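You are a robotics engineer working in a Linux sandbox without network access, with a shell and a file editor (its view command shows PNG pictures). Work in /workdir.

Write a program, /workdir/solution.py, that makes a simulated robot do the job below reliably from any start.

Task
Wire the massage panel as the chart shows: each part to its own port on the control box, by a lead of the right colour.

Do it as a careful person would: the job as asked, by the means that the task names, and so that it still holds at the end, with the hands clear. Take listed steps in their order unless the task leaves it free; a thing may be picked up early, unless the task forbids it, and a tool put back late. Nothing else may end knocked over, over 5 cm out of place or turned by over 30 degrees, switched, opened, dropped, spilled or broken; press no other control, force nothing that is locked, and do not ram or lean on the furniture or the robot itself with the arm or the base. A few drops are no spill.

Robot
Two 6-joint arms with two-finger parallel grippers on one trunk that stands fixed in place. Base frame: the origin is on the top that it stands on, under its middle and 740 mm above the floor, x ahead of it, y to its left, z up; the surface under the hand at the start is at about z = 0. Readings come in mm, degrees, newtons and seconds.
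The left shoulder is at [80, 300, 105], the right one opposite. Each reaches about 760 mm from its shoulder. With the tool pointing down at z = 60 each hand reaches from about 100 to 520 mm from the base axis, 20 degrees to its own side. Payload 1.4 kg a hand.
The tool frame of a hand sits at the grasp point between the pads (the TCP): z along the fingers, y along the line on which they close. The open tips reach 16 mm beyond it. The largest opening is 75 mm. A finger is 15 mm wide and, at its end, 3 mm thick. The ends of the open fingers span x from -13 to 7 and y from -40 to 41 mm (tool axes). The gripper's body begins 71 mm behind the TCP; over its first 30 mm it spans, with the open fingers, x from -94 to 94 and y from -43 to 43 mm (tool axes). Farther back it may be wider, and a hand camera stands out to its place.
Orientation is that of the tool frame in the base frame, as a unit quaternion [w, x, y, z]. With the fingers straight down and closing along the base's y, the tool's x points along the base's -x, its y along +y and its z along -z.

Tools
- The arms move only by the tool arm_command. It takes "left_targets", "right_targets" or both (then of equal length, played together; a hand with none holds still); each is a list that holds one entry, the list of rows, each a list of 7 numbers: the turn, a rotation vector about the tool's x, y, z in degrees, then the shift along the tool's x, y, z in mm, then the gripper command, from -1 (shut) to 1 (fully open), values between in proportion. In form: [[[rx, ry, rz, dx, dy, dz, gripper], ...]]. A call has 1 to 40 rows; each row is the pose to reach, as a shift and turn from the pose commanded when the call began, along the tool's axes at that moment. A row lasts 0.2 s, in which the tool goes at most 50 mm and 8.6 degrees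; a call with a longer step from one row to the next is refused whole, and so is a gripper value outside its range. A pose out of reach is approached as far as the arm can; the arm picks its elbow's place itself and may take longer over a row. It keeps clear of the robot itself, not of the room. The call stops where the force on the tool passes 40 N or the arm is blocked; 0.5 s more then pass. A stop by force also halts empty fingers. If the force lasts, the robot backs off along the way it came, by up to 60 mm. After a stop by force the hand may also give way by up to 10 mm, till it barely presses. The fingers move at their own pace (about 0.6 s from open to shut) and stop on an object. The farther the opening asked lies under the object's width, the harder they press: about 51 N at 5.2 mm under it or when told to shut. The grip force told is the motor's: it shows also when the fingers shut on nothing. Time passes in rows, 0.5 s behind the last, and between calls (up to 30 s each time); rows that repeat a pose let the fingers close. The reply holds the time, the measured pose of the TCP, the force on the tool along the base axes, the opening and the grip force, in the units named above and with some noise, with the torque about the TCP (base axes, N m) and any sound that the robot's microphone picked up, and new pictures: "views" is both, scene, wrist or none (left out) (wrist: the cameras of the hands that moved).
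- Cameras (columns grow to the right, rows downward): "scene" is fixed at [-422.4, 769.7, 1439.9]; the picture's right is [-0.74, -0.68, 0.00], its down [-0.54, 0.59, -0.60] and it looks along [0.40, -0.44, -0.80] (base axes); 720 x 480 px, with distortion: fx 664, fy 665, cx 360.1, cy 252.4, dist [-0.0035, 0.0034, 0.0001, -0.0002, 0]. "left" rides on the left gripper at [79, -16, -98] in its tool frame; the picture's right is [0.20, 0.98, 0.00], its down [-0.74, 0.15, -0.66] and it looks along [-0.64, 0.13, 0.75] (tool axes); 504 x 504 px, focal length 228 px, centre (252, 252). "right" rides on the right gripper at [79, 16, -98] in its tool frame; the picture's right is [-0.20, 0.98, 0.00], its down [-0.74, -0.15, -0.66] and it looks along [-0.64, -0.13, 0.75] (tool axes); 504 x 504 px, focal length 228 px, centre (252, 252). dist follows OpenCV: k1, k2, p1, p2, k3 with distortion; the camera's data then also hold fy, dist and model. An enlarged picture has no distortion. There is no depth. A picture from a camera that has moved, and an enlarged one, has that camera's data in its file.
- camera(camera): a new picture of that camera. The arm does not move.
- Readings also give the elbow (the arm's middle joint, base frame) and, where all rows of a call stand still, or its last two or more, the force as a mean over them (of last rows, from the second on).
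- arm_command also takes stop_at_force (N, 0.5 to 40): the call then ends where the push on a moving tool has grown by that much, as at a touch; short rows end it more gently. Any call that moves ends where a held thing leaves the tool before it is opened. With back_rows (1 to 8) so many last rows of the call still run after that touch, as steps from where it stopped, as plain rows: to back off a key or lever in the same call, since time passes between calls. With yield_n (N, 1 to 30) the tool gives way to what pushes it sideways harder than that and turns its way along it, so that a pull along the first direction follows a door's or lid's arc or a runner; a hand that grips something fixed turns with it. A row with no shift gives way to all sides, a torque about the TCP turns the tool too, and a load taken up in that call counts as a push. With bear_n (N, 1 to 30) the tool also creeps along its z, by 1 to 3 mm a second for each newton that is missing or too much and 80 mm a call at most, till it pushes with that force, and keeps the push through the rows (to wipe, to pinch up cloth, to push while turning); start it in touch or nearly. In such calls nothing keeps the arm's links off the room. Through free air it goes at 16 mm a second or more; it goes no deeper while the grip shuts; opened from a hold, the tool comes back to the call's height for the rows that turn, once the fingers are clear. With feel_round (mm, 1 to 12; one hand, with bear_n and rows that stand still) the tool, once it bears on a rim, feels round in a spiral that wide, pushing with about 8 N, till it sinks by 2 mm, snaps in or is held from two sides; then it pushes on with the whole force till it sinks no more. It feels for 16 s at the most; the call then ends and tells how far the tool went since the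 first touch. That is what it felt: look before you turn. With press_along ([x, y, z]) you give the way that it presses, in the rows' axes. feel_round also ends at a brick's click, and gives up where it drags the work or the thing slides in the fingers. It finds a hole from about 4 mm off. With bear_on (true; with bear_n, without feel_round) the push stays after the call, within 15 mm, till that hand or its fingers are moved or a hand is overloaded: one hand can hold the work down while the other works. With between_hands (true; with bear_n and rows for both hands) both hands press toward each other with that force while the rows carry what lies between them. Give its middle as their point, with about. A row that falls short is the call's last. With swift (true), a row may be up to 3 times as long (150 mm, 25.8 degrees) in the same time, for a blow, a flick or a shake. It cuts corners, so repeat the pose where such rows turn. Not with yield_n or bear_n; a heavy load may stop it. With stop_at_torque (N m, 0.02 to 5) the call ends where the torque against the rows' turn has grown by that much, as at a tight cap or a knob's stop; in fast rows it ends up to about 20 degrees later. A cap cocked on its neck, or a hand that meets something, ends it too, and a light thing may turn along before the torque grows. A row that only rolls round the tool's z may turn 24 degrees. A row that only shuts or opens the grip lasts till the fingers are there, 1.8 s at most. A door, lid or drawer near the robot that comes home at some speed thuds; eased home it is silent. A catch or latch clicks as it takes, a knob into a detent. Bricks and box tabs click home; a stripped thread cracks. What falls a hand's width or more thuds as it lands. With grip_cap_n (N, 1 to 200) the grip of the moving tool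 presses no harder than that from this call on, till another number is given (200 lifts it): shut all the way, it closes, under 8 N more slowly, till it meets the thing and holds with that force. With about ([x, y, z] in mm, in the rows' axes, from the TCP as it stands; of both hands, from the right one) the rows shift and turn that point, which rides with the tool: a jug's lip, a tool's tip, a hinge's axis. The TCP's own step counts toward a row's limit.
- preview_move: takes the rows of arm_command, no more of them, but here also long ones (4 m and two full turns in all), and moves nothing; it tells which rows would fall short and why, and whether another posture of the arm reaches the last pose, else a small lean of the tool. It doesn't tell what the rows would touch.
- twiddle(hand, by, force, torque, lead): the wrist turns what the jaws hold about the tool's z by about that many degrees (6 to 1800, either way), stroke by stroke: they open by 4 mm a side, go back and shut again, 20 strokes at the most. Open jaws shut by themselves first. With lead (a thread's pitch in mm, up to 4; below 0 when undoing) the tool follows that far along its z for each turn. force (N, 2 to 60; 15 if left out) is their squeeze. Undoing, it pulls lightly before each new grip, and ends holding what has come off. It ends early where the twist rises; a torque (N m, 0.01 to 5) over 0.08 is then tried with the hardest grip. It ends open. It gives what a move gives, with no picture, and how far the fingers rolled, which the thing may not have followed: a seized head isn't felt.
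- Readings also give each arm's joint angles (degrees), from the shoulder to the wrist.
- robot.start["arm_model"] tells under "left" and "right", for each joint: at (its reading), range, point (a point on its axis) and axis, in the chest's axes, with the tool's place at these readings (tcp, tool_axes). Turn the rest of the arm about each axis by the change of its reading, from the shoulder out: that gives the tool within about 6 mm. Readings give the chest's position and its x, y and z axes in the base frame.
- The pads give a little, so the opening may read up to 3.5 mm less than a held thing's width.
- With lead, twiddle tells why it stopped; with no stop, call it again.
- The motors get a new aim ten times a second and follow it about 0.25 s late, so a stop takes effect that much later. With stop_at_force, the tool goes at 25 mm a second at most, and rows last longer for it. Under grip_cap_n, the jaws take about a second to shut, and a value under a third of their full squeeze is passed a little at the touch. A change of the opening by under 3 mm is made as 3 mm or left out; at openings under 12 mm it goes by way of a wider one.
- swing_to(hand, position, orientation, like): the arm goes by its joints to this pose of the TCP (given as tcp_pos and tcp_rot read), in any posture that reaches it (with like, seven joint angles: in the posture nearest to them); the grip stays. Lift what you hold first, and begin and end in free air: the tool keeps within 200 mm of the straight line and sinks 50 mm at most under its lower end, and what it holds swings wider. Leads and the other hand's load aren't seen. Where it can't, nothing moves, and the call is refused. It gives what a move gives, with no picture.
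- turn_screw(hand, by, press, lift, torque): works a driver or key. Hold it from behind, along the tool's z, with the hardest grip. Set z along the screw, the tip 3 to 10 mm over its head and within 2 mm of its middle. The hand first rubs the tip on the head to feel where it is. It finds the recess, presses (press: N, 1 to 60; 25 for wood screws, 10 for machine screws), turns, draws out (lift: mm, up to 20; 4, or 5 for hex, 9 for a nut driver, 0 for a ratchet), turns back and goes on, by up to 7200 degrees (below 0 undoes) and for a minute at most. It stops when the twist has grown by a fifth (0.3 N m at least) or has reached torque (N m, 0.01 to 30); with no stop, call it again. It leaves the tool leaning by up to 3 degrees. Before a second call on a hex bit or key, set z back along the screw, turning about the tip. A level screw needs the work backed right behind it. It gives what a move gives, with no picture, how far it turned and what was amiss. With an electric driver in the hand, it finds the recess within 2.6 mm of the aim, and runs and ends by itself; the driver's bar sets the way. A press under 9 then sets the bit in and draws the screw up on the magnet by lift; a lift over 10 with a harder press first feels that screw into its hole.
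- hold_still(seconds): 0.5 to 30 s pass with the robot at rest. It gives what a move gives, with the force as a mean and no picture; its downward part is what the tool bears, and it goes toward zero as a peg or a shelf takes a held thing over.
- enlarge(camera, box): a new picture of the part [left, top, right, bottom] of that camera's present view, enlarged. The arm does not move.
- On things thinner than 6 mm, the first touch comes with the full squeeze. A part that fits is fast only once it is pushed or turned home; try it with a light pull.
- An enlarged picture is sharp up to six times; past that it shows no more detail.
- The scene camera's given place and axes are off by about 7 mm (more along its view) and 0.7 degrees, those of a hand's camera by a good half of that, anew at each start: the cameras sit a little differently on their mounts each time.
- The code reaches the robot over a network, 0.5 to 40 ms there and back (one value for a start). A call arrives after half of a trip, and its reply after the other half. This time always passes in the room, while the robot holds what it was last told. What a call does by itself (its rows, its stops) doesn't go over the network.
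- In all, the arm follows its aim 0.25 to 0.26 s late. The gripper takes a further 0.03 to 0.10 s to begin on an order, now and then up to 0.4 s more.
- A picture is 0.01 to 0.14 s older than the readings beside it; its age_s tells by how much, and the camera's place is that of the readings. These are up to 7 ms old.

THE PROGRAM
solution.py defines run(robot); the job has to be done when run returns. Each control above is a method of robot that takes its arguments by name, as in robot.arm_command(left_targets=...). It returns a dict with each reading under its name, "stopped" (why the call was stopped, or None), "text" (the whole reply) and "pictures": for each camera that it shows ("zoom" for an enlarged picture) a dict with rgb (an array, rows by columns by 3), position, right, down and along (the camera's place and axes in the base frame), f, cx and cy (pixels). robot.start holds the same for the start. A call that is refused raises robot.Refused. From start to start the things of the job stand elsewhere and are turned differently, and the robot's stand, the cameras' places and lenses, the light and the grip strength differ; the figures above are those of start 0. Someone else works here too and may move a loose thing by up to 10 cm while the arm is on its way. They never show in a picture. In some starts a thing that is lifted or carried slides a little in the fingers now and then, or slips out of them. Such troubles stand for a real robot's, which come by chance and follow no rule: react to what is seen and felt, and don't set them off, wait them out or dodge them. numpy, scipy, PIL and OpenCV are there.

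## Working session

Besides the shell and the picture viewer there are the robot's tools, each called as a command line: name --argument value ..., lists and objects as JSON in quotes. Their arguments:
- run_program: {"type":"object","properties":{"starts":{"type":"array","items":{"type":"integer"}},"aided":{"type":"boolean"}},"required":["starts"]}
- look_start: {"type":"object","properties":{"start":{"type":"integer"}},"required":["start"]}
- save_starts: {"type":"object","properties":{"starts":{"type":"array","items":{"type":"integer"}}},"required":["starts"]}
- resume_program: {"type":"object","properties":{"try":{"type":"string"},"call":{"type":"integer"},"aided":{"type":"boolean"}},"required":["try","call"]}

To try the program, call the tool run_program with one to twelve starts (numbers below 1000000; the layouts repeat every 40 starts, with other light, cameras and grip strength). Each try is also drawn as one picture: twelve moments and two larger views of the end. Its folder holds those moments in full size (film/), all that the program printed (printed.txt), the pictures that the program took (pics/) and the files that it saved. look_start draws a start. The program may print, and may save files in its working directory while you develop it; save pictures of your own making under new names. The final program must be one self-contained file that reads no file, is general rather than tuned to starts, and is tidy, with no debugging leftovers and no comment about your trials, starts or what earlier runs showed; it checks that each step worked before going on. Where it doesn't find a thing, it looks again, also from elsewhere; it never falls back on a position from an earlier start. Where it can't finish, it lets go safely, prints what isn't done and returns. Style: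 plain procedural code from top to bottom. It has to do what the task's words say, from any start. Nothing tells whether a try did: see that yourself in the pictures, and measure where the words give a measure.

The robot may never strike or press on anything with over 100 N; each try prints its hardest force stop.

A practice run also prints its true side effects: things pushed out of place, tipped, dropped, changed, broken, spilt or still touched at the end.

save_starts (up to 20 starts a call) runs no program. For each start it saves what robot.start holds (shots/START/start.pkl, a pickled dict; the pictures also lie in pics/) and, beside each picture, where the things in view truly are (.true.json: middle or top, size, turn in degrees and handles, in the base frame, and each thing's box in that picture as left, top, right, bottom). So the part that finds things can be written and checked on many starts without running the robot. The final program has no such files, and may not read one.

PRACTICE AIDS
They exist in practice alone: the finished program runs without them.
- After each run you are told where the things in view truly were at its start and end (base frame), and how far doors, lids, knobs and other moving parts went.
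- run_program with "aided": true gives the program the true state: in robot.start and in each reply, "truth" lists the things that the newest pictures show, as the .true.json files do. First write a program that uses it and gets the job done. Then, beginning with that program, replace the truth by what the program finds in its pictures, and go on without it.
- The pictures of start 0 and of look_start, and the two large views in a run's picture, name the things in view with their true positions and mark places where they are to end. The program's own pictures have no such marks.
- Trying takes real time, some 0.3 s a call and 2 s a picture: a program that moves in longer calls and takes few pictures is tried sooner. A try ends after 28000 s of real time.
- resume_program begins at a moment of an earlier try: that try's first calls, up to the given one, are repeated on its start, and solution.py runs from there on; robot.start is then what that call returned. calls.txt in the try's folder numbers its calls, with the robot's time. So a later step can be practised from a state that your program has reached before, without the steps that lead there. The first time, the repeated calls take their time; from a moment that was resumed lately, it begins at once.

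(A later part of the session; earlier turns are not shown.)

run_program --starts '[212,213,214,215,216,217,218,219,220,221,222,223]' --aided false

```text
start 212: the program ran to its end; ended at 1222 s after 862 calls; force stops 0; side effects: none; picture: runs/049_start212/film.png
truly, at the start (base frame, mm): grey lead middle [356.0, 253.0, 3.0]; grey plug middle [500.0, 253.0, 6.0], turned -90.0 degrees; grey lead middle [356.0, -187.0, 3.0]; grey plug middle [212.0, -187.0, 6.0], turned -90.0 degrees; grey plug middle [500.0, -187.0, 6.0], turned -90.0 degrees; grey lead middle [392.0, 362.0, 3.0]; grey plug middle [252.0, 394.0, 6.0], turned -102.0 degrees; grey plug middle [533.0, 333.0, 6.0], turned -101.0 degrees; grey lead middle [365.0, -285.0, 3.0]; grey plug middle [222.0, -304.0, 6.0], turned -82.0 degrees; grey plug middle [507.0, -266.0, 6.0], turned -82.0 degrees; red lead middle [287.0, 329.0, 3.0]; red plug middle [426.0, 369.0, 6.0], turned -75.0 degrees; blue lead middle [289.0, -249.0, 3.0]; blue plug middle [153.0, -197.0, 6.0], turned -111.0 degrees; blue plug middle [426.0, -301.0, 6.0], turned -111.0 degrees
truly, at the end (base frame, mm): grey lead middle [404.0, 141.0, 65.0]; grey plug middle [392.0, 81.0, 47.0], turned -9.0 degrees; grey plug middle [461.0, 178.0, 47.0], turned -17.0 degrees; grey lead middle [368.0, 105.0, 78.0]; grey plug middle [392.0, 17.0, 47.0], turned -1.0 degrees; grey plug middle [301.0, 178.0, 47.0], turned 30.0 degrees; grey lead middle [435.0, -25.0, 59.0]; grey plug middle [392.0, 49.0, 47.0], turned -160.0 degrees; grey plug middle [461.0, -112.0, 47.0], turned -158.0 degrees; grey lead middle [376.0, -80.0, 77.0]; grey plug middle [392.0, -15.0, 47.0], turned -150.0 degrees; grey plug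 middle [301.0, -112.0, 47.0], turned 137.0 degrees; red lead middle [427.0, 18.0, 58.0]; red plug middle [355.0, -3.0, 48.0], turned -168.0 degrees; red plug middle [476.0, 33.0, 48.0], turned 167.0 degrees; blue lead middle [343.0, 79.0, 68.0]
All seven parts are wired.

start 213: the program ran to its end; ended at 1155 s after 829 calls; force stops 0; side effects: none; picture: runs/049_start213/film.png
truly, at the start (base frame, mm): grey lead middle [356.0, 253.0, 3.0]; grey plug middle [212.0, 253.0, 6.0], turned -90.0 degrees; grey plug middle [500.0, 253.0, 6.0], turned -90.0 degrees; grey lead middle [356.0, -187.0, 3.0]; grey plug middle [212.0, -187.0, 6.0], turned -90.0 degrees; grey plug middle [500.0, -187.0, 6.0], turned -90.0 degrees; grey lead middle [295.0, 361.0, 3.0]; grey plug middle [435.0, 327.0, 6.0], turned -104.0 degrees; grey lead middle [398.0, -249.0, 3.0]; grey plug middle [255.0, -269.0, 6.0], turned -83.0 degrees; grey plug middle [540.0, -228.0, 6.0], turned -83.0 degrees; red lead middle [356.0, 291.0, 3.0]; red plug middle [212.0, 291.0, 6.0], turned -90.0 degrees; red plug middle [500.0, 291.0, 6.0], turned -90.0 degrees; blue lead middle [319.0, -238.0, 4.0]; blue plug middle [175.0, -217.0, 6.0], turned -94.0 degrees
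truly, at the end (base frame, mm): grey lead middle [411.0, 137.0, 63.0]; grey plug middle [392.0, 81.0, 48.0], turned -21.0 degrees; grey plug middle [461.0, 178.0, 47.0], turned -17.0 degrees; grey lead middle [368.0, 105.0, 75.0]; grey plug middle [392.0, 17.0, 48.0], turned -1.0 degrees; grey plug middle [301.0, 178.0, 47.0], turned 30.0 degrees; grey lead middle [417.0, -37.0, 58.0]; grey plug middle [392.0, 49.0, 47.0], turned -161.0 degrees; grey plug middle [461.0, -112.0, 47.0], turned -69.0 degrees; grey lead middle [371.0, -79.0, 69.0]; grey plug middle [392.0, -15.0, 47.0], turned -149.0 degrees; grey plug middle [301.0, -112.0, 47.0], turned 136.0 degrees; red lead middle [430.0, 19.0, 58.0]; red plug middle [355.0, -3.0, 48.0], turned -169.0 degrees; red plug middle [476.0, 33.0, 47.0], turned 167.0 degrees; blue lead middle [317.0, 60.0, 69.0]
M2: the hand can't get over the plug.
All seven parts are wired.

start 214: the program ran to its end; ended at 1236 s after 888 calls; force stops 0; side effects: none; picture: runs/049_start214/film.png
truly, at the start (base frame, mm): grey lead middle [356.0, 253.0, 3.0]; grey plug middle [212.0, 253.0, 6.0], turned -90.0 degrees; grey plug middle [500.0, 253.0, 6.0], turned -90.0 degrees; grey lead middle [356.0, -187.0, 3.0]; grey plug middle [500.0, -187.0, 6.0], turned -90.0 degrees; grey lead middle [378.0, 373.0, 3.0]; grey plug middle [235.0, 387.0, 6.0], turned -95.0 degrees; grey plug middle [521.0, 359.0, 6.0], turned -95.0 degrees; grey lead middle [322.0, -277.0, 3.0]; grey plug middle [464.0, -301.0, 6.0], turned -99.0 degrees; red lead middle [356.0, 291.0, 3.0]; red plug middle [212.0, 291.0, 6.0], turned -90.0 degrees; red plug middle [500.0, 291.0, 6.0], turned -90.0 degrees; blue lead middle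 [356.0, -225.0, 3.0]; blue plug middle [502.0, -225.0, 6.0], turned -90.0 degrees; yellow lead middle [203.0, 22.0, 3.0]
truly, at the end (base frame, mm): grey lead middle [406.0, 140.0, 65.0]; grey plug middle [392.0, 81.0, 48.0], turned -10.0 degrees; grey plug middle [461.0, 178.0, 47.0], turned -17.0 degrees; grey lead middle [368.0, 105.0, 75.0]; grey plug middle [393.0, 17.0, 48.0], turned -1.0 degrees; grey plug middle [301.0, 178.0, 47.0], turned 30.0 degrees; grey lead middle [414.0, -35.0, 64.0]; grey plug middle [392.0, 49.0, 47.0], turned -162.0 degrees; grey plug middle [461.0, -112.0, 48.0], turned -69.0 degrees; grey lead middle [380.0, -83.0, 85.0]; grey plug middle [392.0, -15.0, 47.0], turned -140.0 degrees; grey plug middle [302.0, -112.0, 48.0], turned 137.0 degrees; red lead middle [428.0, 11.0, 57.0]; red plug middle [356.0, -3.0, 48.0], turned -169.0 degrees; red plug middle [476.0, 33.0, 47.0], turned 158.0 degrees; blue lead middle [340.0, 81.0, 65.0]
All seven parts are wired.

start 215: the program ran to its end; ended at 1161 s after 825 calls; force stops 1, the hardest at 44 N; side effects: none; picture: runs/049_start215/film.png
truly, at the start (base frame, mm): grey lead middle [391.0, 288.0, 3.0]; grey plug middle [248.0, 288.0, 6.0], turned -90.0 degrees; grey plug middle [535.0, 288.0, 6.0], turned -90.0 degrees; grey lead middle [391.0, -152.0, 3.0]; grey plug middle [248.0, -152.0, 6.0], turned -90.0 degrees; grey plug middle [535.0, -152.0, 6.0], turned -90.0 degrees; grey lead middle [317.0, 373.0, 3.0]; grey plug middle [176.0, 346.0, 6.0], turned -79.0 degrees; grey plug middle [458.0, 401.0, 6.0], turned -79.0 degrees; grey lead middle [360.0, -271.0, 3.0]; grey plug middle [216.0, -265.0, 6.0], turned -93.0 degrees;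 grey plug middle [504.0, -278.0, 6.0], turned -93.0 degrees; red lead middle [391.0, 326.0, 3.0]; red plug middle [248.0, 326.0, 6.0], turned -90.0 degrees; red plug middle [535.0, 326.0, 6.0], turned -90.0 degrees; blue lead middle [384.0, -188.0, 3.0]
truly, at the end (base frame, mm): grey lead middle [451.0, 170.0, 66.0]; grey plug middle [427.0, 116.0, 47.0], turned -19.0 degrees; grey plug middle [496.0, 214.0, 48.0], turned -5.0 degrees; grey lead middle [404.0, 139.0, 78.0]; grey plug middle [428.0, 52.0, 47.0], turned -10.0 degrees; grey plug middle [337.0, 213.0, 47.0], turned 30.0 degrees; grey lead middle [475.0, 11.0, 64.0]; grey plug middle [427.0, 84.0, 47.0], turned -160.0 degrees; grey plug middle [497.0, -76.0, 48.0], turned 173.0 degrees; grey lead middle [417.0, -44.0, 80.0]; grey plug middle [427.0, 21.0, 48.0], turned -120.0 degrees; grey plug middle [337.0, -76.0, 47.0], turned 137.0 degrees; red lead middle [471.0, 47.0, 57.0]; red plug middle [392.0, 33.0, 47.0], turned -169.0 degrees; red plug middle [512.0, 69.0, 48.0], turned 148.0 degrees; blue lead middle [374.0, 116.0, 64.0]
M2: stopped in row 12 (right hand): the force on the tool passed its limit at 44 N (the readings are from after the stop); the commanded pose is now the measured one.
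All seven parts are wired.

start 216: the program ran to its end; ended at 5852 s after 4756 calls; force stops 16, the hardest at 60 N; side effects: none; picture: runs/049_start216/film.png
truly, at the start (base frame, mm): grey lead middle [356.0, 253.0, 3.0]; grey plug middle [212.0, 253.0, 6.0], turned -90.0 degrees; grey plug middle [500.0, 253.0, 6.0], turned -90.0 degrees; grey lead middle [356.0, -187.0, 3.0]; grey plug middle [212.0, -187.0, 6.0], turned -90.0 degrees; grey plug middle [500.0, -187.0, 6.0], turned -90.0 degrees; grey lead middle [317.0, 336.0, 3.0]; grey plug middle [178.0, 299.0, 6.0], turned -75.0 degrees; grey plug middle [456.0, 373.0, 6.0], turned -75.0 degrees; grey lead middle [352.0, -297.0, 3.0]; grey plug middle [209.0, -310.0, 6.0], turned -85.0 degrees; grey plug middle [495.0, -284.0, 6.0], turned -85.0 degrees; red lead middle [356.0, 291.0, 3.0]; red plug middle [212.0, 291.0, 6.0], turned -90.0 degrees; red plug middle [500.0, 291.0, 6.0], turned -90.0 degrees; blue lead middle [322.0, -273.0, 4.0]
truly, at the end (base frame, mm): grey lead middle [305.0, 267.0, 24.0]; grey plug middle [279.0, 243.0, 21.0], turned -138.0 degrees; grey plug middle [324.0, 279.0, 9.0], turned -119.0 degrees; grey lead middle [389.0, 132.0, 47.0]; grey plug middle [415.0, 232.0, 12.0], turned 129.0 degrees; grey plug middle [412.0, 24.0, 49.0], turned -123.0 degrees; grey lead middle [196.0, 140.0, 56.0]; grey plug middle [265.0, 81.0, 48.0], turned 51.0 degrees; grey plug middle [118.0, 176.0, 47.0], turned 145.0 degrees; grey lead middle [218.0, 201.0, 44.0]; grey plug middle [229.0, 134.0, 48.0], turned 67.0 degrees; grey plug middle [251.0, 265.0, 47.0], turned -6.0 degrees; red lead middle [248.0, 126.0, 53.0]; red plug middle [317.0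, 231.0, 19.0], turned 121.0 degrees; red plug middle [186.0, 47.0, 50.0], turned 35.0 degrees; blue lead middle [326.0, 82.0, 64.0]
l passed its limit at 42 N (the readings are from after the stop); the commanded pose is now the measured one.
M1: the plug can't be taken where it was seen.
M1: the plug can't be taken where it was seen.
M1: the plug can't be taken where it was seen.
M1: the plug did not go in.
M1: the plug did not go in.
M1: the plug did not go in.
M1: the plug can't be taken where it was seen.
M1: the plug can't be taken where it was seen.
M1: the plug can't be taken where it was seen.
M1: the plug did not go in.
M1: the panel has shifted.
M1: the plug did not go in.
M1: the plug did not go in.
M1: stopped in row 1 (left hand): the held thing left the tool; the commanded pose is now the measured one.
M1: the plug is not to be seen in the fingers.
M1: the panel has shifted.
M1: the plug did not go in.
M1: the plug did not go in.
M1: the plug did not go in.
M1: the fingers missed the plug.
M1: the plug did not go in.
M1: the plug did not go in.
M1: the plug did not go in.
M1: the plug did not go in.
M1: the plug did not go in.
M1: the plug did not go in.
M1: the fingers missed the plug.
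M1: the plug can't be taken where it was seen.
M1: the plug can't be taken where it was seen.
M1: the plug did not go in.
M1: the plug sits badly in the fingers.
M1: stopped in row 3 (left hand): the held thing left the tool; the commanded pose is now the measured one.
M1: the panel has shifted.
M1: the plug did not go in.
M1: the fingers missed the plug.
M1: the plug is not to be seen in the fingers.
M1: the plug sits badly in the fingers.
M1: stopped in row 1 (left hand): the force on the tool passed its limit at 50 N (the readings are from after the stop); the commanded pose is now the measured one.
M1: stopped in row 1 (left hand): the force on the tool passed its limit at 45 N (the readings are from after the stop); the commanded pose is now the measured one.
M1: stopped in row 1 (left hand): the force on the tool passed its limit at 40 N (the readings are from after the stop); the commanded pose is now the measured one.
M1: stopped in row 2 (left hand): the force on the tool passed its limit at 60 N (the readings are from after the stop); the commanded pose is now the measured one.
M1: the plug can't be taken where it was seen.
M1: stopped in row 2 (left hand): the force on the tool passed its limit at 58 N (the readings are from after the stop); the commanded pose is now the measured one.
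M1: the plug can't be taken where it was seen.
M1: the fingers missed the plug.
Not wired: M1.

start 217: the program ran to its end; ended at 1094 s after 791 calls; force stops 0; side effects: none; picture: runs/049_start217/film.png
truly, at the start (base frame, mm): grey lead middle [356.0, 253.0, 3.0]; grey plug middle [212.0, 253.0, 6.0], turned -90.0 degrees; grey plug middle [500.0, 253.0, 6.0], turned -90.0 degrees; grey lead middle [356.0, -187.0, 3.0]; grey plug middle [500.0, -187.0, 6.0], turned -90.0 degrees; grey lead middle [397.0, 362.0, 3.0]; grey plug middle [255.0, 341.0, 6.0], turned -81.0 degrees; grey plug middle [539.0, 384.0, 6.0], turned -81.0 degrees; grey lead middle [401.0, -297.0, 3.0]; grey plug middle [258.0, -283.0, 6.0], turned -96.0 degrees; grey plug middle [544.0, -311.0, 6.0], turned -96.0 degrees; red lead middle [356.0, 291.0, 3.0]; red plug middle [212.0, 291.0, 6.0], turned -90.0 degrees; red plug middle [500.0, 291.0, 6.0], turned -90.0 degrees; blue lead middle [355.0, -236.0, 3.0]; blue plug middle [210.0, -240.0, 6.0], turned -89.0 degrees
truly, at the end (base frame, mm): grey lead middle [412.0, 139.0, 54.0]; grey plug middle [392.0, 81.0, 47.0], turned -20.0 degrees; grey plug middle [461.0, 178.0, 47.0], turned -16.0 degrees; grey lead middle [369.0, 104.0, 75.0]; grey plug middle [392.0, 17.0, 47.0], turned -2.0 degrees; grey plug middle [301.0, 178.0, 47.0], turned 30.0 degrees; grey lead middle [413.0, -36.0, 63.0]; grey plug middle [391.0, 49.0, 47.0], turned -162.0 degrees; grey plug middle [461.0, -112.0, 47.0], turned -69.0 degrees; grey lead middle [371.0, -84.0, 74.0]; grey plug middle [392.0, -15.0, 47.0], turned -150.0 degrees; grey plug middle [301.0, -112.0, 47.0], turned 136.0 degrees; red lead middle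 [429.0, 19.0, 57.0]; red plug middle [355.0, -3.0, 48.0], turned -169.0 degrees; red plug middle [476.0, 33.0, 47.0], turned 166.0 degrees; blue lead middle [340.0, 81.0, 63.0]
All seven parts are wired.

start 218: the program ran to its end; ended at 1083 s after 777 calls; force stops 0; side effects: none; picture: runs/049_start218/film.png
truly, at the start (base frame, mm): grey lead middle [356.0, 253.0, 3.0]; grey plug middle [212.0, 253.0, 6.0], turned -90.0 degrees; grey plug middle [500.0, 253.0, 6.0], turned -90.0 degrees; grey lead middle [356.0, -187.0, 3.0]; grey plug middle [500.0, -187.0, 6.0], turned -90.0 degrees; grey lead middle [398.0, 367.0, 3.0]; grey plug middle [257.0, 337.0, 6.0], turned -78.0 degrees; grey plug middle [538.0, 396.0, 6.0], turned -78.0 degrees; grey lead middle [337.0, -284.0, 3.0]; grey plug middle [477.0, -316.0, 6.0], turned -103.0 degrees; red lead middle [356.0, 291.0, 3.0]; red plug middle [212.0, 291.0, 6.0], turned -90.0 degrees; red plug middle [500.0, 291.0, 6.0], turned -90.0 degrees; blue lead middle [356.0, -225.0, 3.0]; blue plug middle [502.0, -225.0, 6.0], turned -90.0 degrees; yellow lead middle [201.0, 23.0, 3.0]
truly, at the end (base frame, mm): grey lead middle [404.0, 143.0, 68.0]; grey plug middle [392.0, 81.0, 47.0], turned -10.0 degrees; grey plug middle [461.0, 178.0, 47.0], turned -17.0 degrees; grey lead middle [356.0, 104.0, 65.0]; grey plug middle [392.0, 17.0, 47.0], turned 1.0 degrees; grey plug middle [301.0, 178.0, 47.0], turned 29.0 degrees; grey lead middle [414.0, -36.0, 62.0]; grey plug middle [392.0, 49.0, 47.0], turned -160.0 degrees; grey plug middle [461.0, -112.0, 47.0], turned -68.0 degrees; grey lead middle [369.0, -84.0, 71.0]; grey plug middle [392.0, -16.0, 48.0], turned -150.0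 degrees; grey plug middle [301.0, -112.0, 47.0], turned 137.0 degrees; red lead middle [430.0, 19.0, 58.0]; red plug middle [355.0, -3.0, 47.0], turned -169.0 degrees; red plug middle [476.0, 33.0, 47.0], turned 167.0 degrees; blue lead middle [343.0, 82.0, 70.0]
All seven parts are wired.

start 219: the program ran to its end; ended at 1188 s after 910 calls; force stops 0; side effects: none; picture: runs/049_start219/film.png
truly, at the start (base frame, mm): grey lead middle [356.0, 606.0, 3.0]; grey plug middle [212.0, 606.0, 6.0], turned -90.0 degrees; grey plug middle [500.0, 606.0, 6.0], turned -90.0 degrees; grey lead middle [364.0, 164.0, 3.0]; grey plug middle [221.0, 159.0, 6.0], turned -88.0 degrees; grey plug middle [508.0, 168.0, 6.0], turned -88.0 degrees; grey lead middle [379.0, 676.0, 3.0]; grey plug middle [236.0, 688.0, 6.0], turned -95.0 degrees; grey plug middle [522.0, 663.0, 6.0], turned -95.0 degrees; grey lead middle [434.0, 70.0, 3.0]; grey plug middle [293.0, 41.0, 6.0], turned -79.0 degrees; grey plug middle [575.0, 98.0, 6.0], turned -79.0 degrees; red lead middle [356.0, 645.0, 3.0]; red plug middle [212.0, 644.0, 6.0], turned -90.0 degrees; red plug middle [500.0, 644.0, 6.0], turned -90.0 degrees; blue lead middle [343.0, 97.0, 3.0]
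truly, at the end (base frame, mm): grey lead middle [333.0, 437.0, 80.0]; grey plug middle [392.0, 370.0, 47.0], turned -161.0 degrees; grey plug middle [301.0, 531.0, 47.0], turned 29.0 degrees; grey lead middle [447.0, 491.0, 63.0]; grey plug middle [392.0, 434.0, 47.0], turned -166.0 degrees; grey plug middle [461.0, 531.0, 48.0], turned 47.0 degrees; grey lead middle [375.0, 275.0, 69.0]; grey plug middle [392.0, 338.0, 48.0], turned -159.0 degrees; grey plug middle [301.0, 241.0, 47.0], turned 136.0 degrees; grey lead middle [437.0, 325.0, 66.0]; grey plug middle [392.0, 402.0, 48.0], turned -159.0 degrees; grey plug middle [461.0, 242.0, 47.0], turned -168.0 degrees; red lead middle [418.0, 338.0, 61.0]; red plug middle [356.0, 350.0, 48.0], turned -80.0 degrees; red plug middle [476.0, 386.0, 47.0], turned 8.0 degrees; blue lead middle [309.0, 426.0, 67.0]
HEAT: the plug did not go in.
All seven parts are wired.

start 220: the program ran to its end; ended at 1193 s after 815 calls; force stops 0; side effects: none; picture: runs/049_start220/film.png
truly, at the start (base frame, mm): grey lead middle [356.0, 253.0, 3.0]; grey plug middle [500.0, 253.0, 6.0], turned -90.0 degrees; grey lead middle [356.0, -187.0, 3.0]; grey plug middle [212.0, -187.0, 6.0], turned -90.0 degrees; grey plug middle [500.0, -187.0, 6.0], turned -90.0 degrees; grey lead middle [384.0, 338.0, 3.0]; grey plug middle [244.0, 370.0, 6.0], turned -103.0 degrees; grey plug middle [525.0, 306.0, 6.0], turned -103.0 degrees; grey lead middle [311.0, -290.0, 3.0]; grey plug middle [167.0, -280.0, 6.0], turned -94.0 degrees; grey plug middle [454.0, -300.0, 6.0], turned -94.0 degrees; red lead middle [356.0, 291.0, 3.0]; red plug middle [212.0, 291.0, 6.0], turned -90.0 degrees; red plug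 middle [500.0, 291.0, 6.0], turned -90.0 degrees; blue lead middle [377.0, -221.0, 3.0]; blue plug middle [231.0, -227.0, 6.0], turned -88.0 degrees
truly, at the end (base frame, mm): grey lead middle [403.0, 142.0, 69.0]; grey plug middle [392.0, 81.0, 48.0], turned -10.0 degrees; grey plug middle [461.0, 178.0, 47.0], turned -17.0 degrees; grey lead middle [357.0, 105.0, 68.0]; grey plug middle [392.0, 17.0, 47.0], turned 1.0 degrees; grey plug middle [301.0, 177.0, 48.0], turned 29.0 degrees; grey lead middle [421.0, -36.0, 55.0]; grey plug middle [392.0, 49.0, 48.0], turned -160.0 degrees; grey plug middle [461.0, -112.0, 48.0], turned -69.0 degrees; grey lead middle [376.0, -81.0, 78.0]; grey plug middle [392.0, -15.0, 48.0], turned -150.0 degrees; grey plug middle [301.0, -112.0, 48.0], turned 136.0 degrees; red lead middle [430.0, 15.0, 57.0]; red plug middle [356.0, -3.0, 47.0], turned -169.0 degrees; red plug middle [476.0, 33.0, 48.0], turned 167.0 degrees; blue lead middle [341.0, 79.0, 65.0]
All seven parts are wired.

start 221: the program ran to its end; ended at 1243 s after 856 calls; force stops 0; side effects: none; picture: runs/049_start221/film.png
truly, at the start (base frame, mm): grey lead middle [356.0, 253.0, 3.0]; grey plug middle [212.0, 253.0, 6.0], turned -90.0 degrees; grey plug middle [500.0, 253.0, 6.0], turned -90.0 degrees; grey lead middle [356.0, -187.0, 3.0]; grey plug middle [212.0, -187.0, 6.0], turned -90.0 degrees; grey plug middle [500.0, -187.0, 6.0], turned -90.0 degrees; grey lead middle [291.0, 361.0, 3.0]; grey plug middle [148.0, 365.0, 6.0], turned -92.0 degrees; grey plug middle [435.0, 357.0, 6.0], turned -92.0 degrees; grey lead middle [339.0, -311.0, 3.0]; grey plug middle [481.0, -288.0, 6.0], turned -80.0 degrees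; red lead middle [340.0, 284.0, 3.0]; red plug middle [196.0, 283.0, 6.0], turned -90.0 degrees; red plug middle [484.0, 284.0, 6.0], turned -90.0 degrees; blue lead middle [372.0, -234.0, 3.0]; blue plug middle [227.0, -227.0, 6.0], turned -93.0 degrees
truly, at the end (base frame, mm): grey lead middle [407.0, 140.0, 63.0]; grey plug middle [392.0, 81.0, 47.0], turned -10.0 degrees; grey plug middle [461.0, 178.0, 47.0], turned -16.0 degrees; grey lead middle [443.0, -20.0, 64.0]; grey plug middle [392.0, 49.0, 47.0], turned -90.0 degrees; grey plug middle [461.0, -112.0, 47.0], turned -158.0 degrees; grey lead middle [368.0, -71.0, 64.0]; grey plug middle [392.0, -15.0, 47.0], turned -160.0 degrees; grey plug middle [301.0, -112.0, 47.0], turned -134.0 degrees; grey lead middle [366.0, 107.0, 84.0]; grey plug middle [392.0, 17.0, 47.0], turned 0.0 degrees; grey plug middle [301.0, 178.0, 47.0], turned 29.0 degrees; red lead middle [429.0, 12.0, 58.0]; red plug middle [356.0, -3.0, 47.0], turned -169.0 degrees; red plug middle [476.0, 33.0, 47.0], turned 167.0 degrees; blue lead middle [341.0, 80.0, 66.0]
All seven parts are wired.

start 222: the program ran to its end; ended at 1190 s after 842 calls; force stops 0; side effects: none; picture: runs/049_start222/film.png
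truly, at the start (base frame, mm): grey lead middle [356.0, 253.0, 3.0]; grey plug middle [212.0, 253.0, 6.0], turned -90.0 degrees; grey plug middle [500.0, 253.0, 6.0], turned -90.0 degrees; grey lead middle [356.0, -187.0, 3.0]; grey plug middle [500.0, -187.0, 6.0], turned -90.0 degrees; grey lead middle [397.0, 326.0, 3.0]; grey plug middle [255.0, 346.0, 6.0], turned -98.0 degrees; grey plug middle [539.0, 305.0, 6.0], turned -98.0 degrees; grey lead middle [290.0, -289.0, 3.0]; grey plug middle [148.0, -266.0, 6.0], turned -99.0 degrees; grey plug middle [432.0, -312.0, 6.0], turned -99.0 degrees; red lead middle [356.0, 291.0, 3.0]; red plug middle [212.0, 291.0, 6.0], turned -90.0 degrees; red plug middle [500.0, 291.0, 6.0], turned -90.0 degrees; blue lead middle [369.0, -270.0, 3.0]; blue plug middle [229.0, -231.0, 6.0], turned -106.0 degrees
truly, at the end (base frame, mm): grey lead middle [415.0, 138.0, 59.0]; grey plug middle [392.0, 81.0, 47.0], turned -21.0 degrees; grey plug middle [461.0, 178.0, 48.0], turned -17.0 degrees; grey lead middle [358.0, 106.0, 69.0]; grey plug middle [392.0, 17.0, 47.0], turned 0.0 degrees; grey plug middle [301.0, 178.0, 47.0], turned 30.0 degrees; grey lead middle [435.0, -25.0, 61.0]; grey plug middle [392.0, 49.0, 47.0], turned -160.0 degrees; grey plug middle [461.0, -112.0, 47.0], turned -158.0 degrees; grey lead middle [380.0, -80.0, 83.0]; grey plug middle [392.0, -15.0, 47.0], turned -140.0 degrees; grey plug middle [301.0, -112.0, 48.0], turned 137.0 degrees; red lead middle [428.0, 17.0, 57.0]; red plug middle [356.0, -3.0, 47.0], turned -170.0 degrees; red plug middle [476.0, 33.0, 48.0], turned 157.0 degrees; blue lead middle [341.0, 79.0, 65.0]
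All seven parts are wired.

start 223: the program ran to its end; ended at 1649 s after 1282 calls; force stops 0; side effects: none; picture: runs/049_start223/film.png
truly, at the start (base frame, mm): grey lead middle [356.0, 606.0, 3.0]; grey plug middle [212.0, 606.0, 6.0], turned -90.0 degrees; grey plug middle [500.0, 606.0, 6.0], turned -90.0 degrees; grey lead middle [356.0, 166.0, 3.0]; grey plug middle [212.0, 166.0, 6.0], turned -90.0 degrees; grey plug middle [500.0, 166.0, 6.0], turned -90.0 degrees; grey lead middle [297.0, 705.0, 3.0]; grey plug middle [154.0, 722.0, 6.0], turned -97.0 degrees; grey plug middle [439.0, 688.0, 6.0], turned -97.0 degrees; grey lead middle [266.0, 58.0, 3.0]; grey plug middle [410.0, 54.0, 6.0], turned -92.0 degrees; red lead middle [344.0, 652.0, 3.0]; red plug middle [200.0, 650.0, 6.0], turned -89.0 degrees; red plug middle [488.0, 653.0, 6.0], turned -89.0 degrees; blue lead middle [347.0, 111.0, 3.0]; blue plug middle [201.0, 109.0, 6.0], turned -89.0 degrees
truly, at the end (base frame, mm): grey lead middle [333.0, 436.0, 78.0]; grey plug middle [391.0, 370.0, 50.0], turned -161.0 degrees; grey plug middle [301.0, 531.0, 47.0], turned 29.0 degrees; grey lead middle [434.0, 496.0, 51.0]; grey plug middle [461.0, 532.0, 48.0], turned -46.0 degrees; grey plug middle [392.0, 435.0, 48.0], turned -165.0 degrees; grey lead middle [371.0, 271.0, 70.0]; grey plug middle [392.0, 338.0, 47.0], turned -159.0 degrees; grey plug middle [301.0, 241.0, 47.0], turned 137.0 degrees; grey lead middle [421.0, 325.0, 63.0]; grey plug middle [392.0, 402.0, 47.0], turned -159.0 degrees; grey plug middle [461.0, 242.0, 47.0], turned -168.0 degrees; red lead middle [418.0, 335.0, 75.0]; red plug middle [356.0, 350.0, 48.0], turned -80.0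 degrees; red plug middle [476.0, 387.0, 47.0], turned 7.0 degrees; blue lead middle [314.0, 421.0, 59.0]
M1: the free end can't be had.
M1: the plug sits badly in the fingers.
M1: the plug sits badly in the fingers.
M1: stopped in row 3 (left hand): the held thing left the tool; the commanded pose is now the measured one.
HEAT: the plug did not go in.
All seven parts are wired.
```

```bash
cd /workdir && cat runs/049_start216/printed.txt | cut -c1-200 | head -70; ls runs/049_start216; ls runs/049_start216/pics | wc -l; wc -l runs/049_start216/calls.txt; cat runs/049_start223/printed.txt
```

```text
M3: the fingers missed the plug.
M3: the fingers missed the plug.
M3: the panel has shifted.
M3: the fingers missed the plug.
M1: stopped in row 9 (left hand): the force on the tool passed its limit at 52 N (the readings are from after the stop); the commanded pose is now the measured one.
M1: stopped in row 4 (left hand): the arm was blocked; the commanded pose is now the measured one.
M1: the plug did not go in.
M1: stopped in row 10 (left hand): the force on the tool passed its limit at 58 N (the readings are from after the stop); the commanded pose is now the measured one.
M1: the plug is not to be seen in the fingers.
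M1: stopped in row 8 (left hand): the force on the tool passed its limit at 42 N (the readings are from after the stop); the commanded pose is now the measured one.
M1: the plug can't be taken where it was seen.
M1: the plug can't be taken where it was seen.
M1: the plug can't be taken where it was seen.
M1: the plug did not go in.
M1: the plug did not go in.
M1: the plug did not go in.
M1: the plug can't be taken where it was seen.
M1: the plug can't be taken where it was seen.
M1: the plug can't be taken where it was seen.
M1: the plug did not go in.
M1: the panel has shifted.
M1: the plug did not go in.
M1: the plug did not go in.
M1: stopped in row 1 (left hand): the held thing left the tool; the commanded pose is now the measured one.
M1: the plug is not to be seen in the fingers.
M1: the panel has shifted.
M1: the plug did not go in.
M1: the plug did not go in.
M1: the plug did not go in.
M1: the fingers missed the plug.
M1: the plug did not go in.
M1: the plug did not go in.
M1: the plug did not go in.
M1: the plug did not go in.
M1: the plug did not go in.
M1: the plug did not go in.
M1: the fingers missed the plug.
M1: the plug can't be taken where it was seen.
M1: the plug can't be taken where it was seen.
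M1: the plug did not go in.
M1: the plug sits badly in the fingers.
M1: stopped in row 3 (left hand): the held thing left the tool; the commanded pose is now the measured one.
M1: the panel has shifted.
M1: the plug did not go in.
M1: the fingers missed the plug.
M1: the plug is not to be seen in the fingers.
M1: the plug sits badly in the fingers.
M1: stopped in row 1 (left hand): the force on the tool passed its limit at 50 N (the readings are from after the stop); the commanded pose is now the measured one.
M1: stopped in row 1 (left hand): the force on the tool passed its limit at 45 N (the readings are from after the stop); the commanded pose is now the measured one.
M1: stopped in row 1 (left hand): the force on the tool passed its limit at 40 N (the readings are from after the stop); the commanded pose is now the measured one.
M1: stopped in row 2 (left hand): the force on the tool passed its limit at 60 N (the readings are from after the stop); the commanded pose is now the measured one.
M1: the plug can't be taken where it was seen.
M1: stopped in row 2 (left hand): the force on the tool passed its limit at 58 N (the readings are from after the stop); the commanded pose is now the measured one.
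M1: the plug can't be taken where it was seen.
M1: the fingers missed the plug.
Not wired: M1.
calls.txt
film
film.png
pics
printed.txt
solution.py
2684
4756 runs/049_start216/calls.txt
M1: the free end can't be had.
M1: the plug sits badly in the fingers.
M1: the plug sits badly in the fingers.
M1: stopped in row 3 (left hand): the held thing left the tool; the commanded pose is now the measured one.
HEAT: the plug did not go in.
All seven parts are wired.
```

View /workdir/runs/049_start216/film.png

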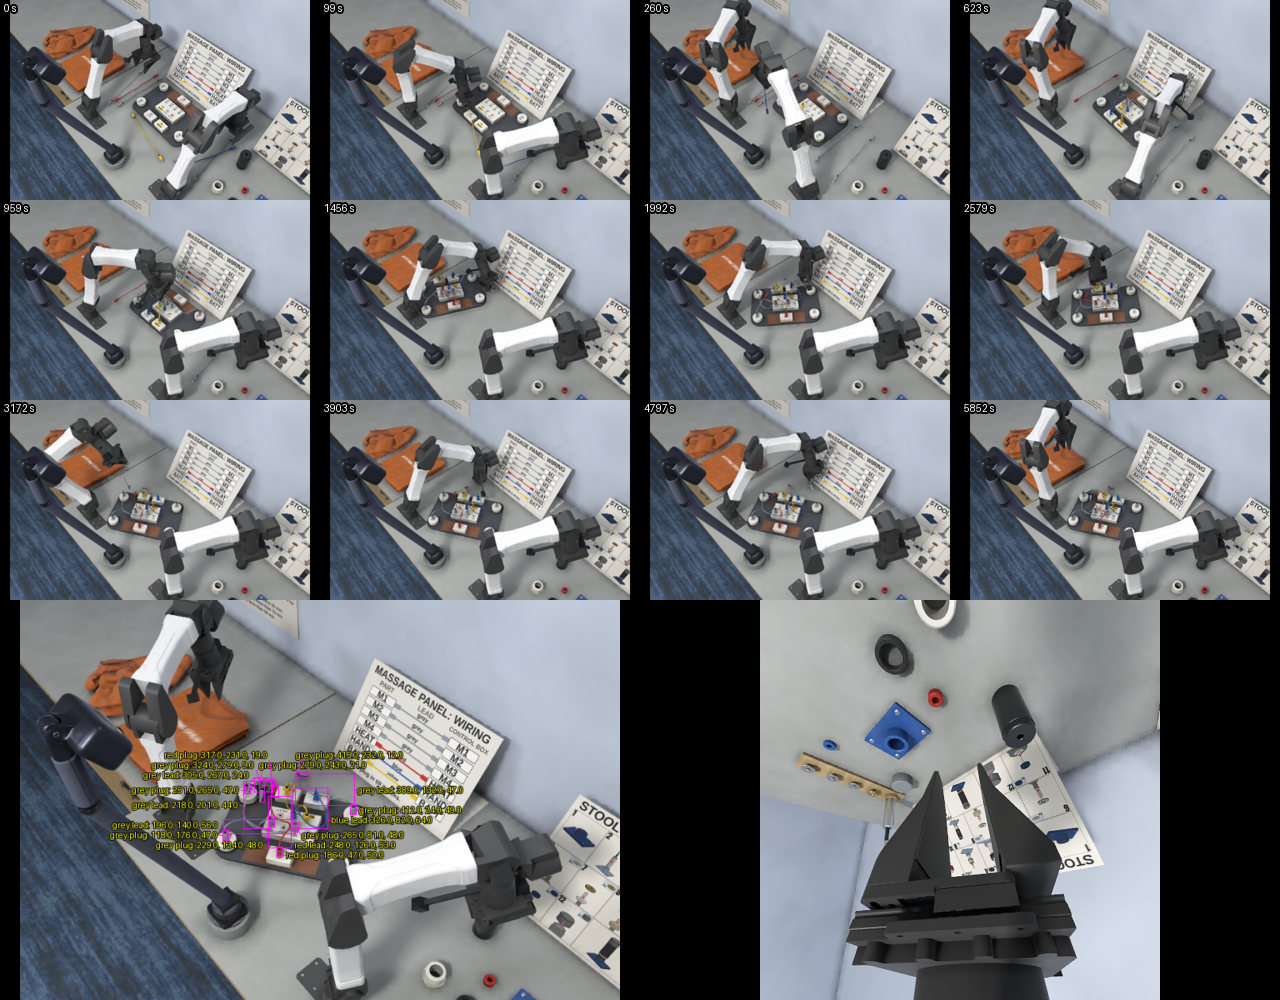

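```bash
cd /workdir/src && wc -l p1.py p2.py p3.py p4.py && cat p1.py
```

```text
  384 p1.py
  313 p2.py
  298 p3.py
  761 p4.py
 1756 total
"""Wire the massage panel: each part to its own port on the control box.

Lengths are in mm and angles in degrees. Once the panel has been found, places are given in
its frame: the origin on the table under its middle, x away from the robot, z up. The panel
stands loose; if it shifts, the frame goes with it, and `job.room` tells where the table then is.
"""
import re
from itertools import product
from types import SimpleNamespace

import cv2
import numpy as np
from scipy.optimize import least_squares
from scipy.spatial.transform import Rotation

# The panel and its chart: lead colour, port on the box, socket on the part.
WIRING = {
    "BATT": ("yellow", (-25, 36), (-101, -40)),
    "HAND": ("blue", (-25, 0), (-101, 40)),
    "M1": ("grey", (11, 48), (80, 145)),
    "M2": ("grey", (11, 16), (80, -145)),
    "M3": ("grey", (11, -16), (-80, 145)),
    "HEAT": ("red", (-25, -36), (95, 0)),
    "M4": ("grey", (11, -48), (-80, -145)),
}
# The side of the panel (left 1, right -1) on which the search for a lead begins.
USUAL_SIDE = {"red": 1, "blue": -1}
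# By the side it comes from, the turn of the second yellow plug that lets the slack fall clear of the sockets.
SLACK_TURN = {"left": -60, "right": -15}
PANEL_TOP, SOCKET_TOP, MOTOR_RADIUS = 10.0, 36.0, 23.0
SOCKETS = np.array([(*xy, SOCKET_TOP) for _, *ends in WIRING.values() for xy in ends])
MOTORS = [np.array([x, y, SOCKET_TOP]) for x in (-80, 80) for y in (-145, 145)]
# Rounded blocks as seen from above: middle, half length and width without the rounding, radius, top.
BLOCKS = [((-6, 0), (86, 143), 40, PANEL_TOP), ((-8, 0), (44, 66), 0, SOCKET_TOP),
          *((middle, (20, 30), 0, SOCKET_TOP) for middle in ((89, 0), (-105, 40), (-105, -40))),
          *((motor[:2], (0, 0), MOTOR_RADIUS, SOCKET_TOP) for motor in MOTORS)]
CHART_FOOT, CHART_HALF_WIDTH = 150.0, 225.0

# The arms: link lengths, joint ranges, and the hand's shape in tool axes.
UPPER_ARM, FOREARM, ELBOW_BEND, WRIST_LINK = 264.0, 252.3, 13.77, 74.0
WRIST_TO_TCP = np.array([44.0, 0.0, 166.4])
# The elbow is kept well bent, as a stretched arm tells forces badly.
JOINT_LOW = np.array([-145, -88, 39, -88, -88, -118])
JOINT_HIGH = np.array([145, 118, 175, 88, 88, 118])
PAD = np.array([-2.5, 0.0, 10.5])
HAND_SHAPE = np.array([(x, side * y, z) for side in (-1, 1) for x, y, z in (
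    (7, 20, -10), (-26, 20, -4), (-45, 25, -25), (-70, 30, -38), (-97, 35, -48), (7, 35, -50),
    (-94, 43, -71), (-30, 43, -71), (30, 43, -71), (86, 28, -97), (99, 28, -113),
    (86, 0, -97), (-97, 0, -60), (-85, 35, -190), (10, 35, -190))])
# Likely size of an arm's errors: joint zeros, place of its base, turn and shift of its camera.
ERROR_SPREAD = np.array([2, .4, .6, 3, 3, 3, 15, 15, 6, .4, .4, .4, 4, 4, 4])
# Heights of the pads: over the seated plugs, over the wired leads, with a whole lead hanging,
# and with that lead over the wired ones.
LOW_HEIGHT, SAFE_HEIGHT, CARRY_HEIGHT, CROSSING_HEIGHT = 108.0, 210.0, 300.0, 400.0
OPEN_GAP, NARROW_GAP = 28.0, 19.0
# The hand's least tilt while it holds a plug upright.
LEAST_TILT = 17
# After so many seconds, no further attempt is begun.
TIME_LIMIT = 8000
UP = np.array([0.0, 0.0, 1.0])


# ---------------------------------------------------------------- geometry

def unit(v):
    return np.asarray(v, float) / np.linalg.norm(v)


def wrap(angle):
    return (angle + 180) % 360 - 180


def heading(azimuth):
    return np.array([np.cos(np.radians(azimuth)), np.sin(np.radians(azimuth)), 0.0])


def azimuth_of(v):
    return np.degrees(np.arctan2(v[1], v[0]))


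def span(a, b):
    """Distance between two places as seen from above."""
    return np.hypot(a[0] - b[0], a[1] - b[1])


def at_height(point, z):
    return np.array([point[0], point[1], z], float)


def turn(axis, angle):
    """Rotation about the x (0), y (1) or z (2) axis."""
    i, j = (axis + 1) % 3, (axis + 2) % 3
    R = np.eye(3)
    R[i, i] = R[j, j] = np.cos(np.radians(angle))
    R[j, i] = np.sin(np.radians(angle))
    R[i, j] = -R[j, i]
    return R


def from_rotvec(v):
    return cv2.Rodrigues(np.radians(np.asarray(v, float)))[0]


def to_rotvec(R):
    return Rotation.from_matrix(R).as_rotvec(degrees=True)


def pose(R, p):
    T = np.eye(4)
    T[:3, :3], T[:3, 3] = R, p
    return T


def invert(T):
    return pose(T[:3, :3].T, -T[:3, :3].T @ T[:3, 3])


def apply(T, points):
    return np.asarray(points, float) @ T[:3, :3].T + T[:3, 3]


def hand_pose(point, azimuth, tilt, held=PAD):
    """Tool pose that has the tool's point `held` at `point`.

    The fingers point down, the camera stands toward `azimuth`, and `tilt` lowers the camera.
    """
    R = turn(2, azimuth) @ turn(1, tilt) @ turn(0, 180)
    return pose(R, np.asarray(point, float) - R @ held)


def ground(points, border=0.0):
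    """Height of the panel and its parts under the points, each part widened by `border`."""
    height = np.zeros(points.shape[:-1])
    for middle, half, radius, top in BLOCKS:
        outside = np.linalg.norm((abs(points[..., :2] - middle) - half).clip(0), axis=-1)
        height = np.where(outside <= radius + border, top, height)
    return height


def to_chart(job, points):
    """How far the points lie before or beside the chart, which leans back from its foot."""
    x, y, z = apply(invert(job.room), points).T
    return np.maximum(CHART_FOOT + .15 * z - x, abs(y) - CHART_HALF_WIDTH)


def clearance(job, T):
    """Room between the hand, fingertips apart, and the panel, the seated plugs and the chart."""
    points = apply(T, HAND_SHAPE)
    height = ground(points, 6)
    for socket in job.seated:
        over_plug = np.linalg.norm(points[:, :2] - socket, axis=1) < 18
        height[over_plug & (HAND_SHAPE[:, 2] < -20)] = SOCKET_TOP + 28
    return min((points[:, 2] - height).min(), to_chart(job, points).min())


# ---------------------------------------------------------------- kinematics

def forward(q, side):
    swivel = turn(2, q[0])
    last = swivel @ turn(1, q[1] + q[2] + q[3])
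    wrist = ([60, 300 * side, 105] + 20 * swivel[:, 0]
             + UPPER_ARM * swivel @ turn(1, q[1])[:, 2]
             + FOREARM * swivel @ turn(1, q[1] + q[2] - ELBOW_BEND)[:, 2]
             + WRIST_LINK * last[:, 2])
    R = last @ turn(0, -q[4]) @ turn(2, q[5])
    return pose(R, wrist + R @ WRIST_TO_TCP)


def inverse(T, side):
    """Joint angles for a tool pose; out of reach, the elbow comes out beyond its range."""
    wrist = T[:3, 3] - T[:3, :3] @ WRIST_TO_TCP - [60, 300 * side, 105]
    swivel = azimuth_of(wrist)
    R = turn(2, -swivel) @ T[:3, :3]
    pitch = np.degrees(np.arctan2(R[0, 2], R[2, 2])) % 360
    yaw = np.degrees(np.arcsin(np.clip(R[1, 2], -1, 1)))
    roll = azimuth_of((turn(0, yaw) @ turn(1, -pitch) @ R)[:, 0])
    out = np.hypot(*wrist[:2]) - 20 - WRIST_LINK * np.sin(np.radians(pitch))
    up = wrist[2] - WRIST_LINK * np.cos(np.radians(pitch))
    cosine = (out ** 2 + up ** 2 - UPPER_ARM ** 2 - FOREARM ** 2) / (2 * UPPER_ARM * FOREARM)
    bend = np.arccos(np.clip(cosine, -1, 1))
    shoulder = np.degrees(np.arctan2(out, up) - np.arctan2(
        FOREARM * np.sin(bend), UPPER_ARM + FOREARM * np.cos(bend)))
    elbow = np.degrees(bend) + ELBOW_BEND
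    return np.array([swivel, shoulder, elbow, pitch - shoulder - elbow, yaw, roll])


def read_joints(reply, name, side):
    a = reply[name + "_joint angles"]
    return np.array([-side * a[0], a[1], a[3], a[4], side * (a[5] - 90), -side * a[6]])


def true_pose(arm, joints, error):
    """Where the tool really is at these joint readings."""
    T = forward(joints + error[:6], arm.side)
    T[:3, 3] += error[6:9]
    return T


def joints_for(arm, T):
    """The joint readings at which the tool really is at T."""
    return inverse(pose(T[:3, :3], T[:3, 3] - arm.error[6:9]), arm.side) - arm.error[:6]


def reach(arm, T):
    """How many degrees the tightest joint has to spare at T."""
    q = joints_for(arm, T)
    return min((q - JOINT_LOW).min(), (JOINT_HIGH - q).min())


def within_range(q):
    """The nearest joint angles that the arm may take; where it can't stretch so far, the hand keeps its turn."""
    bend = max(JOINT_LOW[2] - q[2], 0)
    return (q + bend * np.array([0, -.5, 1, -.5, 0, 0])).clip(JOINT_LOW, JOINT_HIGH)


def clear_of_shoulder(arm, T):
    """True if neither the camera nor the gripper comes too near the arm's own shoulder."""
    q = joints_for(arm, T)
    camera, pads = apply(forward(q, arm.side), [(87, -21 * arm.side, -80), PAD]) - [60, 300 * arm.side, 105]
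    return np.linalg.norm(camera) > 82 + .5 * max(-camera[2], 0) and np.hypot(*pads[:2]) > 123 + .33 * abs(q[5])


def base_of(arm):
    return np.array([60, 300 * arm.side, 0]) + arm.error[6:9]


def faces_panel(arm):
    """True if the arm stands right in front of the panel, with no room to pass between them."""
    return abs(base_of(arm)[1]) < 150


def tool_now(arm):
    return true_pose(arm, read_joints(arm.reply, arm.name, arm.side), arm.error)


def eased_pose(arm, point, azimuth, tilt):
    """Like hand_pose, but leaned outward and turned back as far as the wrist needs."""
    outward = unit((point - base_of(arm)) * [1, 1, 0])
    lean = 0.0
    for _ in range(60):
        R = from_rotvec(lean * np.cross(outward, UP)) @ hand_pose(point, azimuth, tilt)[:3, :3]
        T = pose(R, point - R @ PAD)
        q = joints_for(arm, T)
        if q[3] > JOINT_HIGH[3] - 1 or q[2] < JOINT_LOW[2] + 3:
            lean += 1.5
        elif abs(q[5]) > JOINT_HIGH[5] - 1:
            azimuth -= 1.5 * np.sign(wrap(azimuth - azimuth_of(-outward)))
        else:
            break
    return T


# ---------------------------------------------------------------- moving

def new_arm(robot, name):
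    side = 1 if name == "left" else -1
    tool = forward(read_joints(robot.start, name, side), side)
    lens = robot.start["pictures"][name]
    return SimpleNamespace(robot=robot, name=name, side=side, reply=robot.start, aim=tool, grip=1.0,
                           lens=lens, mount=invert(tool) @ camera_pose(lens), error=np.zeros(15),
                           usual=np.zeros(15), views=[], fingertips=[], table=None, held=None,
                           clicked=False)


def reading(arm, what):
    return arm.reply[arm.name + "_" + what]


def forget_aim(arm):
    """Go on from where the tool has got to, instead of from where it was sent."""
    arm.aim = forward(read_joints(arm.reply, arm.name, arm.side), arm.side)


def send_rows(arm, rows, **options):
    rows = [[float(v) for v in row] + [arm.grip] for row in rows]
    arm.reply = arm.robot.arm_command(**{arm.name + "_targets": [rows]}, **options)
    arm.clicked |= bool(re.search(r"heard:.*snap", arm.reply["text"]))


def move(arm, *poses, step=30.0, **options):
    """Take the tool through the poses, by at most `step` a row, or as near to each as it gets.

    A stop that was not asked for is a setback.
    """
    start, path = arm.aim, []
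    for index, T in enumerate(poses):
        goal = forward(within_range(joints_for(arm, T)), arm.side)
        change = invert(start) @ goal
        spin, shift = to_rotvec(change[:3, :3]), change[:3, 3]
        count = int(max(np.linalg.norm(shift) / step, np.linalg.norm(spin) / 8)) + 1
        path += [(index, start @ pose(from_rotvec(spin * k / count), shift * k / count))
                 for k in range(1, count + 1)]
        start = goal
    for first in range(0, len(path), 20):
        changes = [invert(arm.aim) @ T for _, T in path[first:first + 20]]
        send_rows(arm, [[*to_rotvec(D[:3, :3]), *D[:3, 3]] for D in changes], **options)
        arm.aim = arm.aim @ changes[-1]
        if arm.reply["stopped"]:
            forget_aim(arm)
            if "stop_at_force" in options:
                return
            raise RuntimeError(arm.reply["stopped"])
        short_row = re.search(r"out of reach\D*(\d+)", arm.reply["text"])
        if short_row:
            forget_aim(arm)
            missed = path[first + int(short_row[1]) - 1][0]
            return move(arm, *poses[missed + 1:], step=step, **options)


def settle(arm, T, tolerance=1.0, step=15.0):
    """Bring the tool to T where little holds it back, making up for the give of the joints."""
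    for _ in range(3):
        forget_aim(arm)
        move(arm, T, step=step)
        if np.linalg.norm(tool_now(arm)[:3, 3] - T[:3, 3]) < tolerance:
            break


def set_gap(arm, gap):
    arm.grip = 2 * gap / 75 - 1
    send_rows(arm, [[0] * 6] * 2, grip_cap_n=200)


def squeeze(arm, force=200):
    arm.grip = -1.0
    send_rows(arm, [[0] * 6] * 3, grip_cap_n=force)


def stance(arm):
    """Where the pads are now, with the hand's azimuth and tilt."""
    T = tool_now(arm)
    azimuth = azimuth_of(np.cross(UP, T[:3, 1]))
    return apply(T, PAD), azimuth, -np.degrees(np.arcsin(T[2, 0]))


def twist(arm, point, azimuth):
    """How far the hand is turned from the middle of the wrist's range."""
    return wrap(azimuth - azimuth_of(base_of(arm) - point))


def between(arm, start, goal, share):
    """A stance on the way from one to another, turning the way that the wrist allows."""
    point = start[0] + share * (goal[0] - start[0])
    turned = (1 - share) * twist(arm, *start[:2]) + share * twist(arm, *goal[:2])
    return point, azimuth_of(base_of(arm) - point) + turned, start[2] + share * (goal[2] - start[2])


def glide(arm, *stances, step=35.0):
    """Move through (point, azimuth, tilt) stances in straight lines."""
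    forget_aim(arm)
    here, poses = stance(arm), []
    for goal in stances:
        turned = max(abs(twist(arm, *goal[:2]) - twist(arm, *here[:2])), abs(goal[2] - here[2]))
        count = int(max(np.linalg.norm(goal[0] - here[0]) / (.9 * step), turned / 6)) + 1
        poses += [eased_pose(arm, *between(arm, here, goal, k / count)) for k in range(1, count + 1)]
        here = goal
    move(arm, *poses, step=step)


def rise(arm, height, step):
    point, azimuth, tilt = stance(arm)
    glide(arm, (point + height * UP, azimuth, tilt), step=step)


def travel(arm, goal, height=SAFE_HEIGHT, step=35.0):
    """Go up, across and down to a stance."""
    glide(arm, *[(at_height(point, max(point[2], height)), azimuth, tilt)
                 for point, azimuth, tilt in (stance(arm), goal)], goal, step=step)


def park(arm):
    outward = 30 * arm.side + arm.error[0]
    point = base_of(arm) + 270 * heading(outward) + 230 * UP
    if np.linalg.norm(stance(arm)[0] - point) > 30:
        travel(arm, (point, 180 + outward, 15))


def take_turn(job, arm):
    """Get the other arm out of the way."""
    if job.busy is not arm:
        park(job.busy)
        job.busy = arm
```

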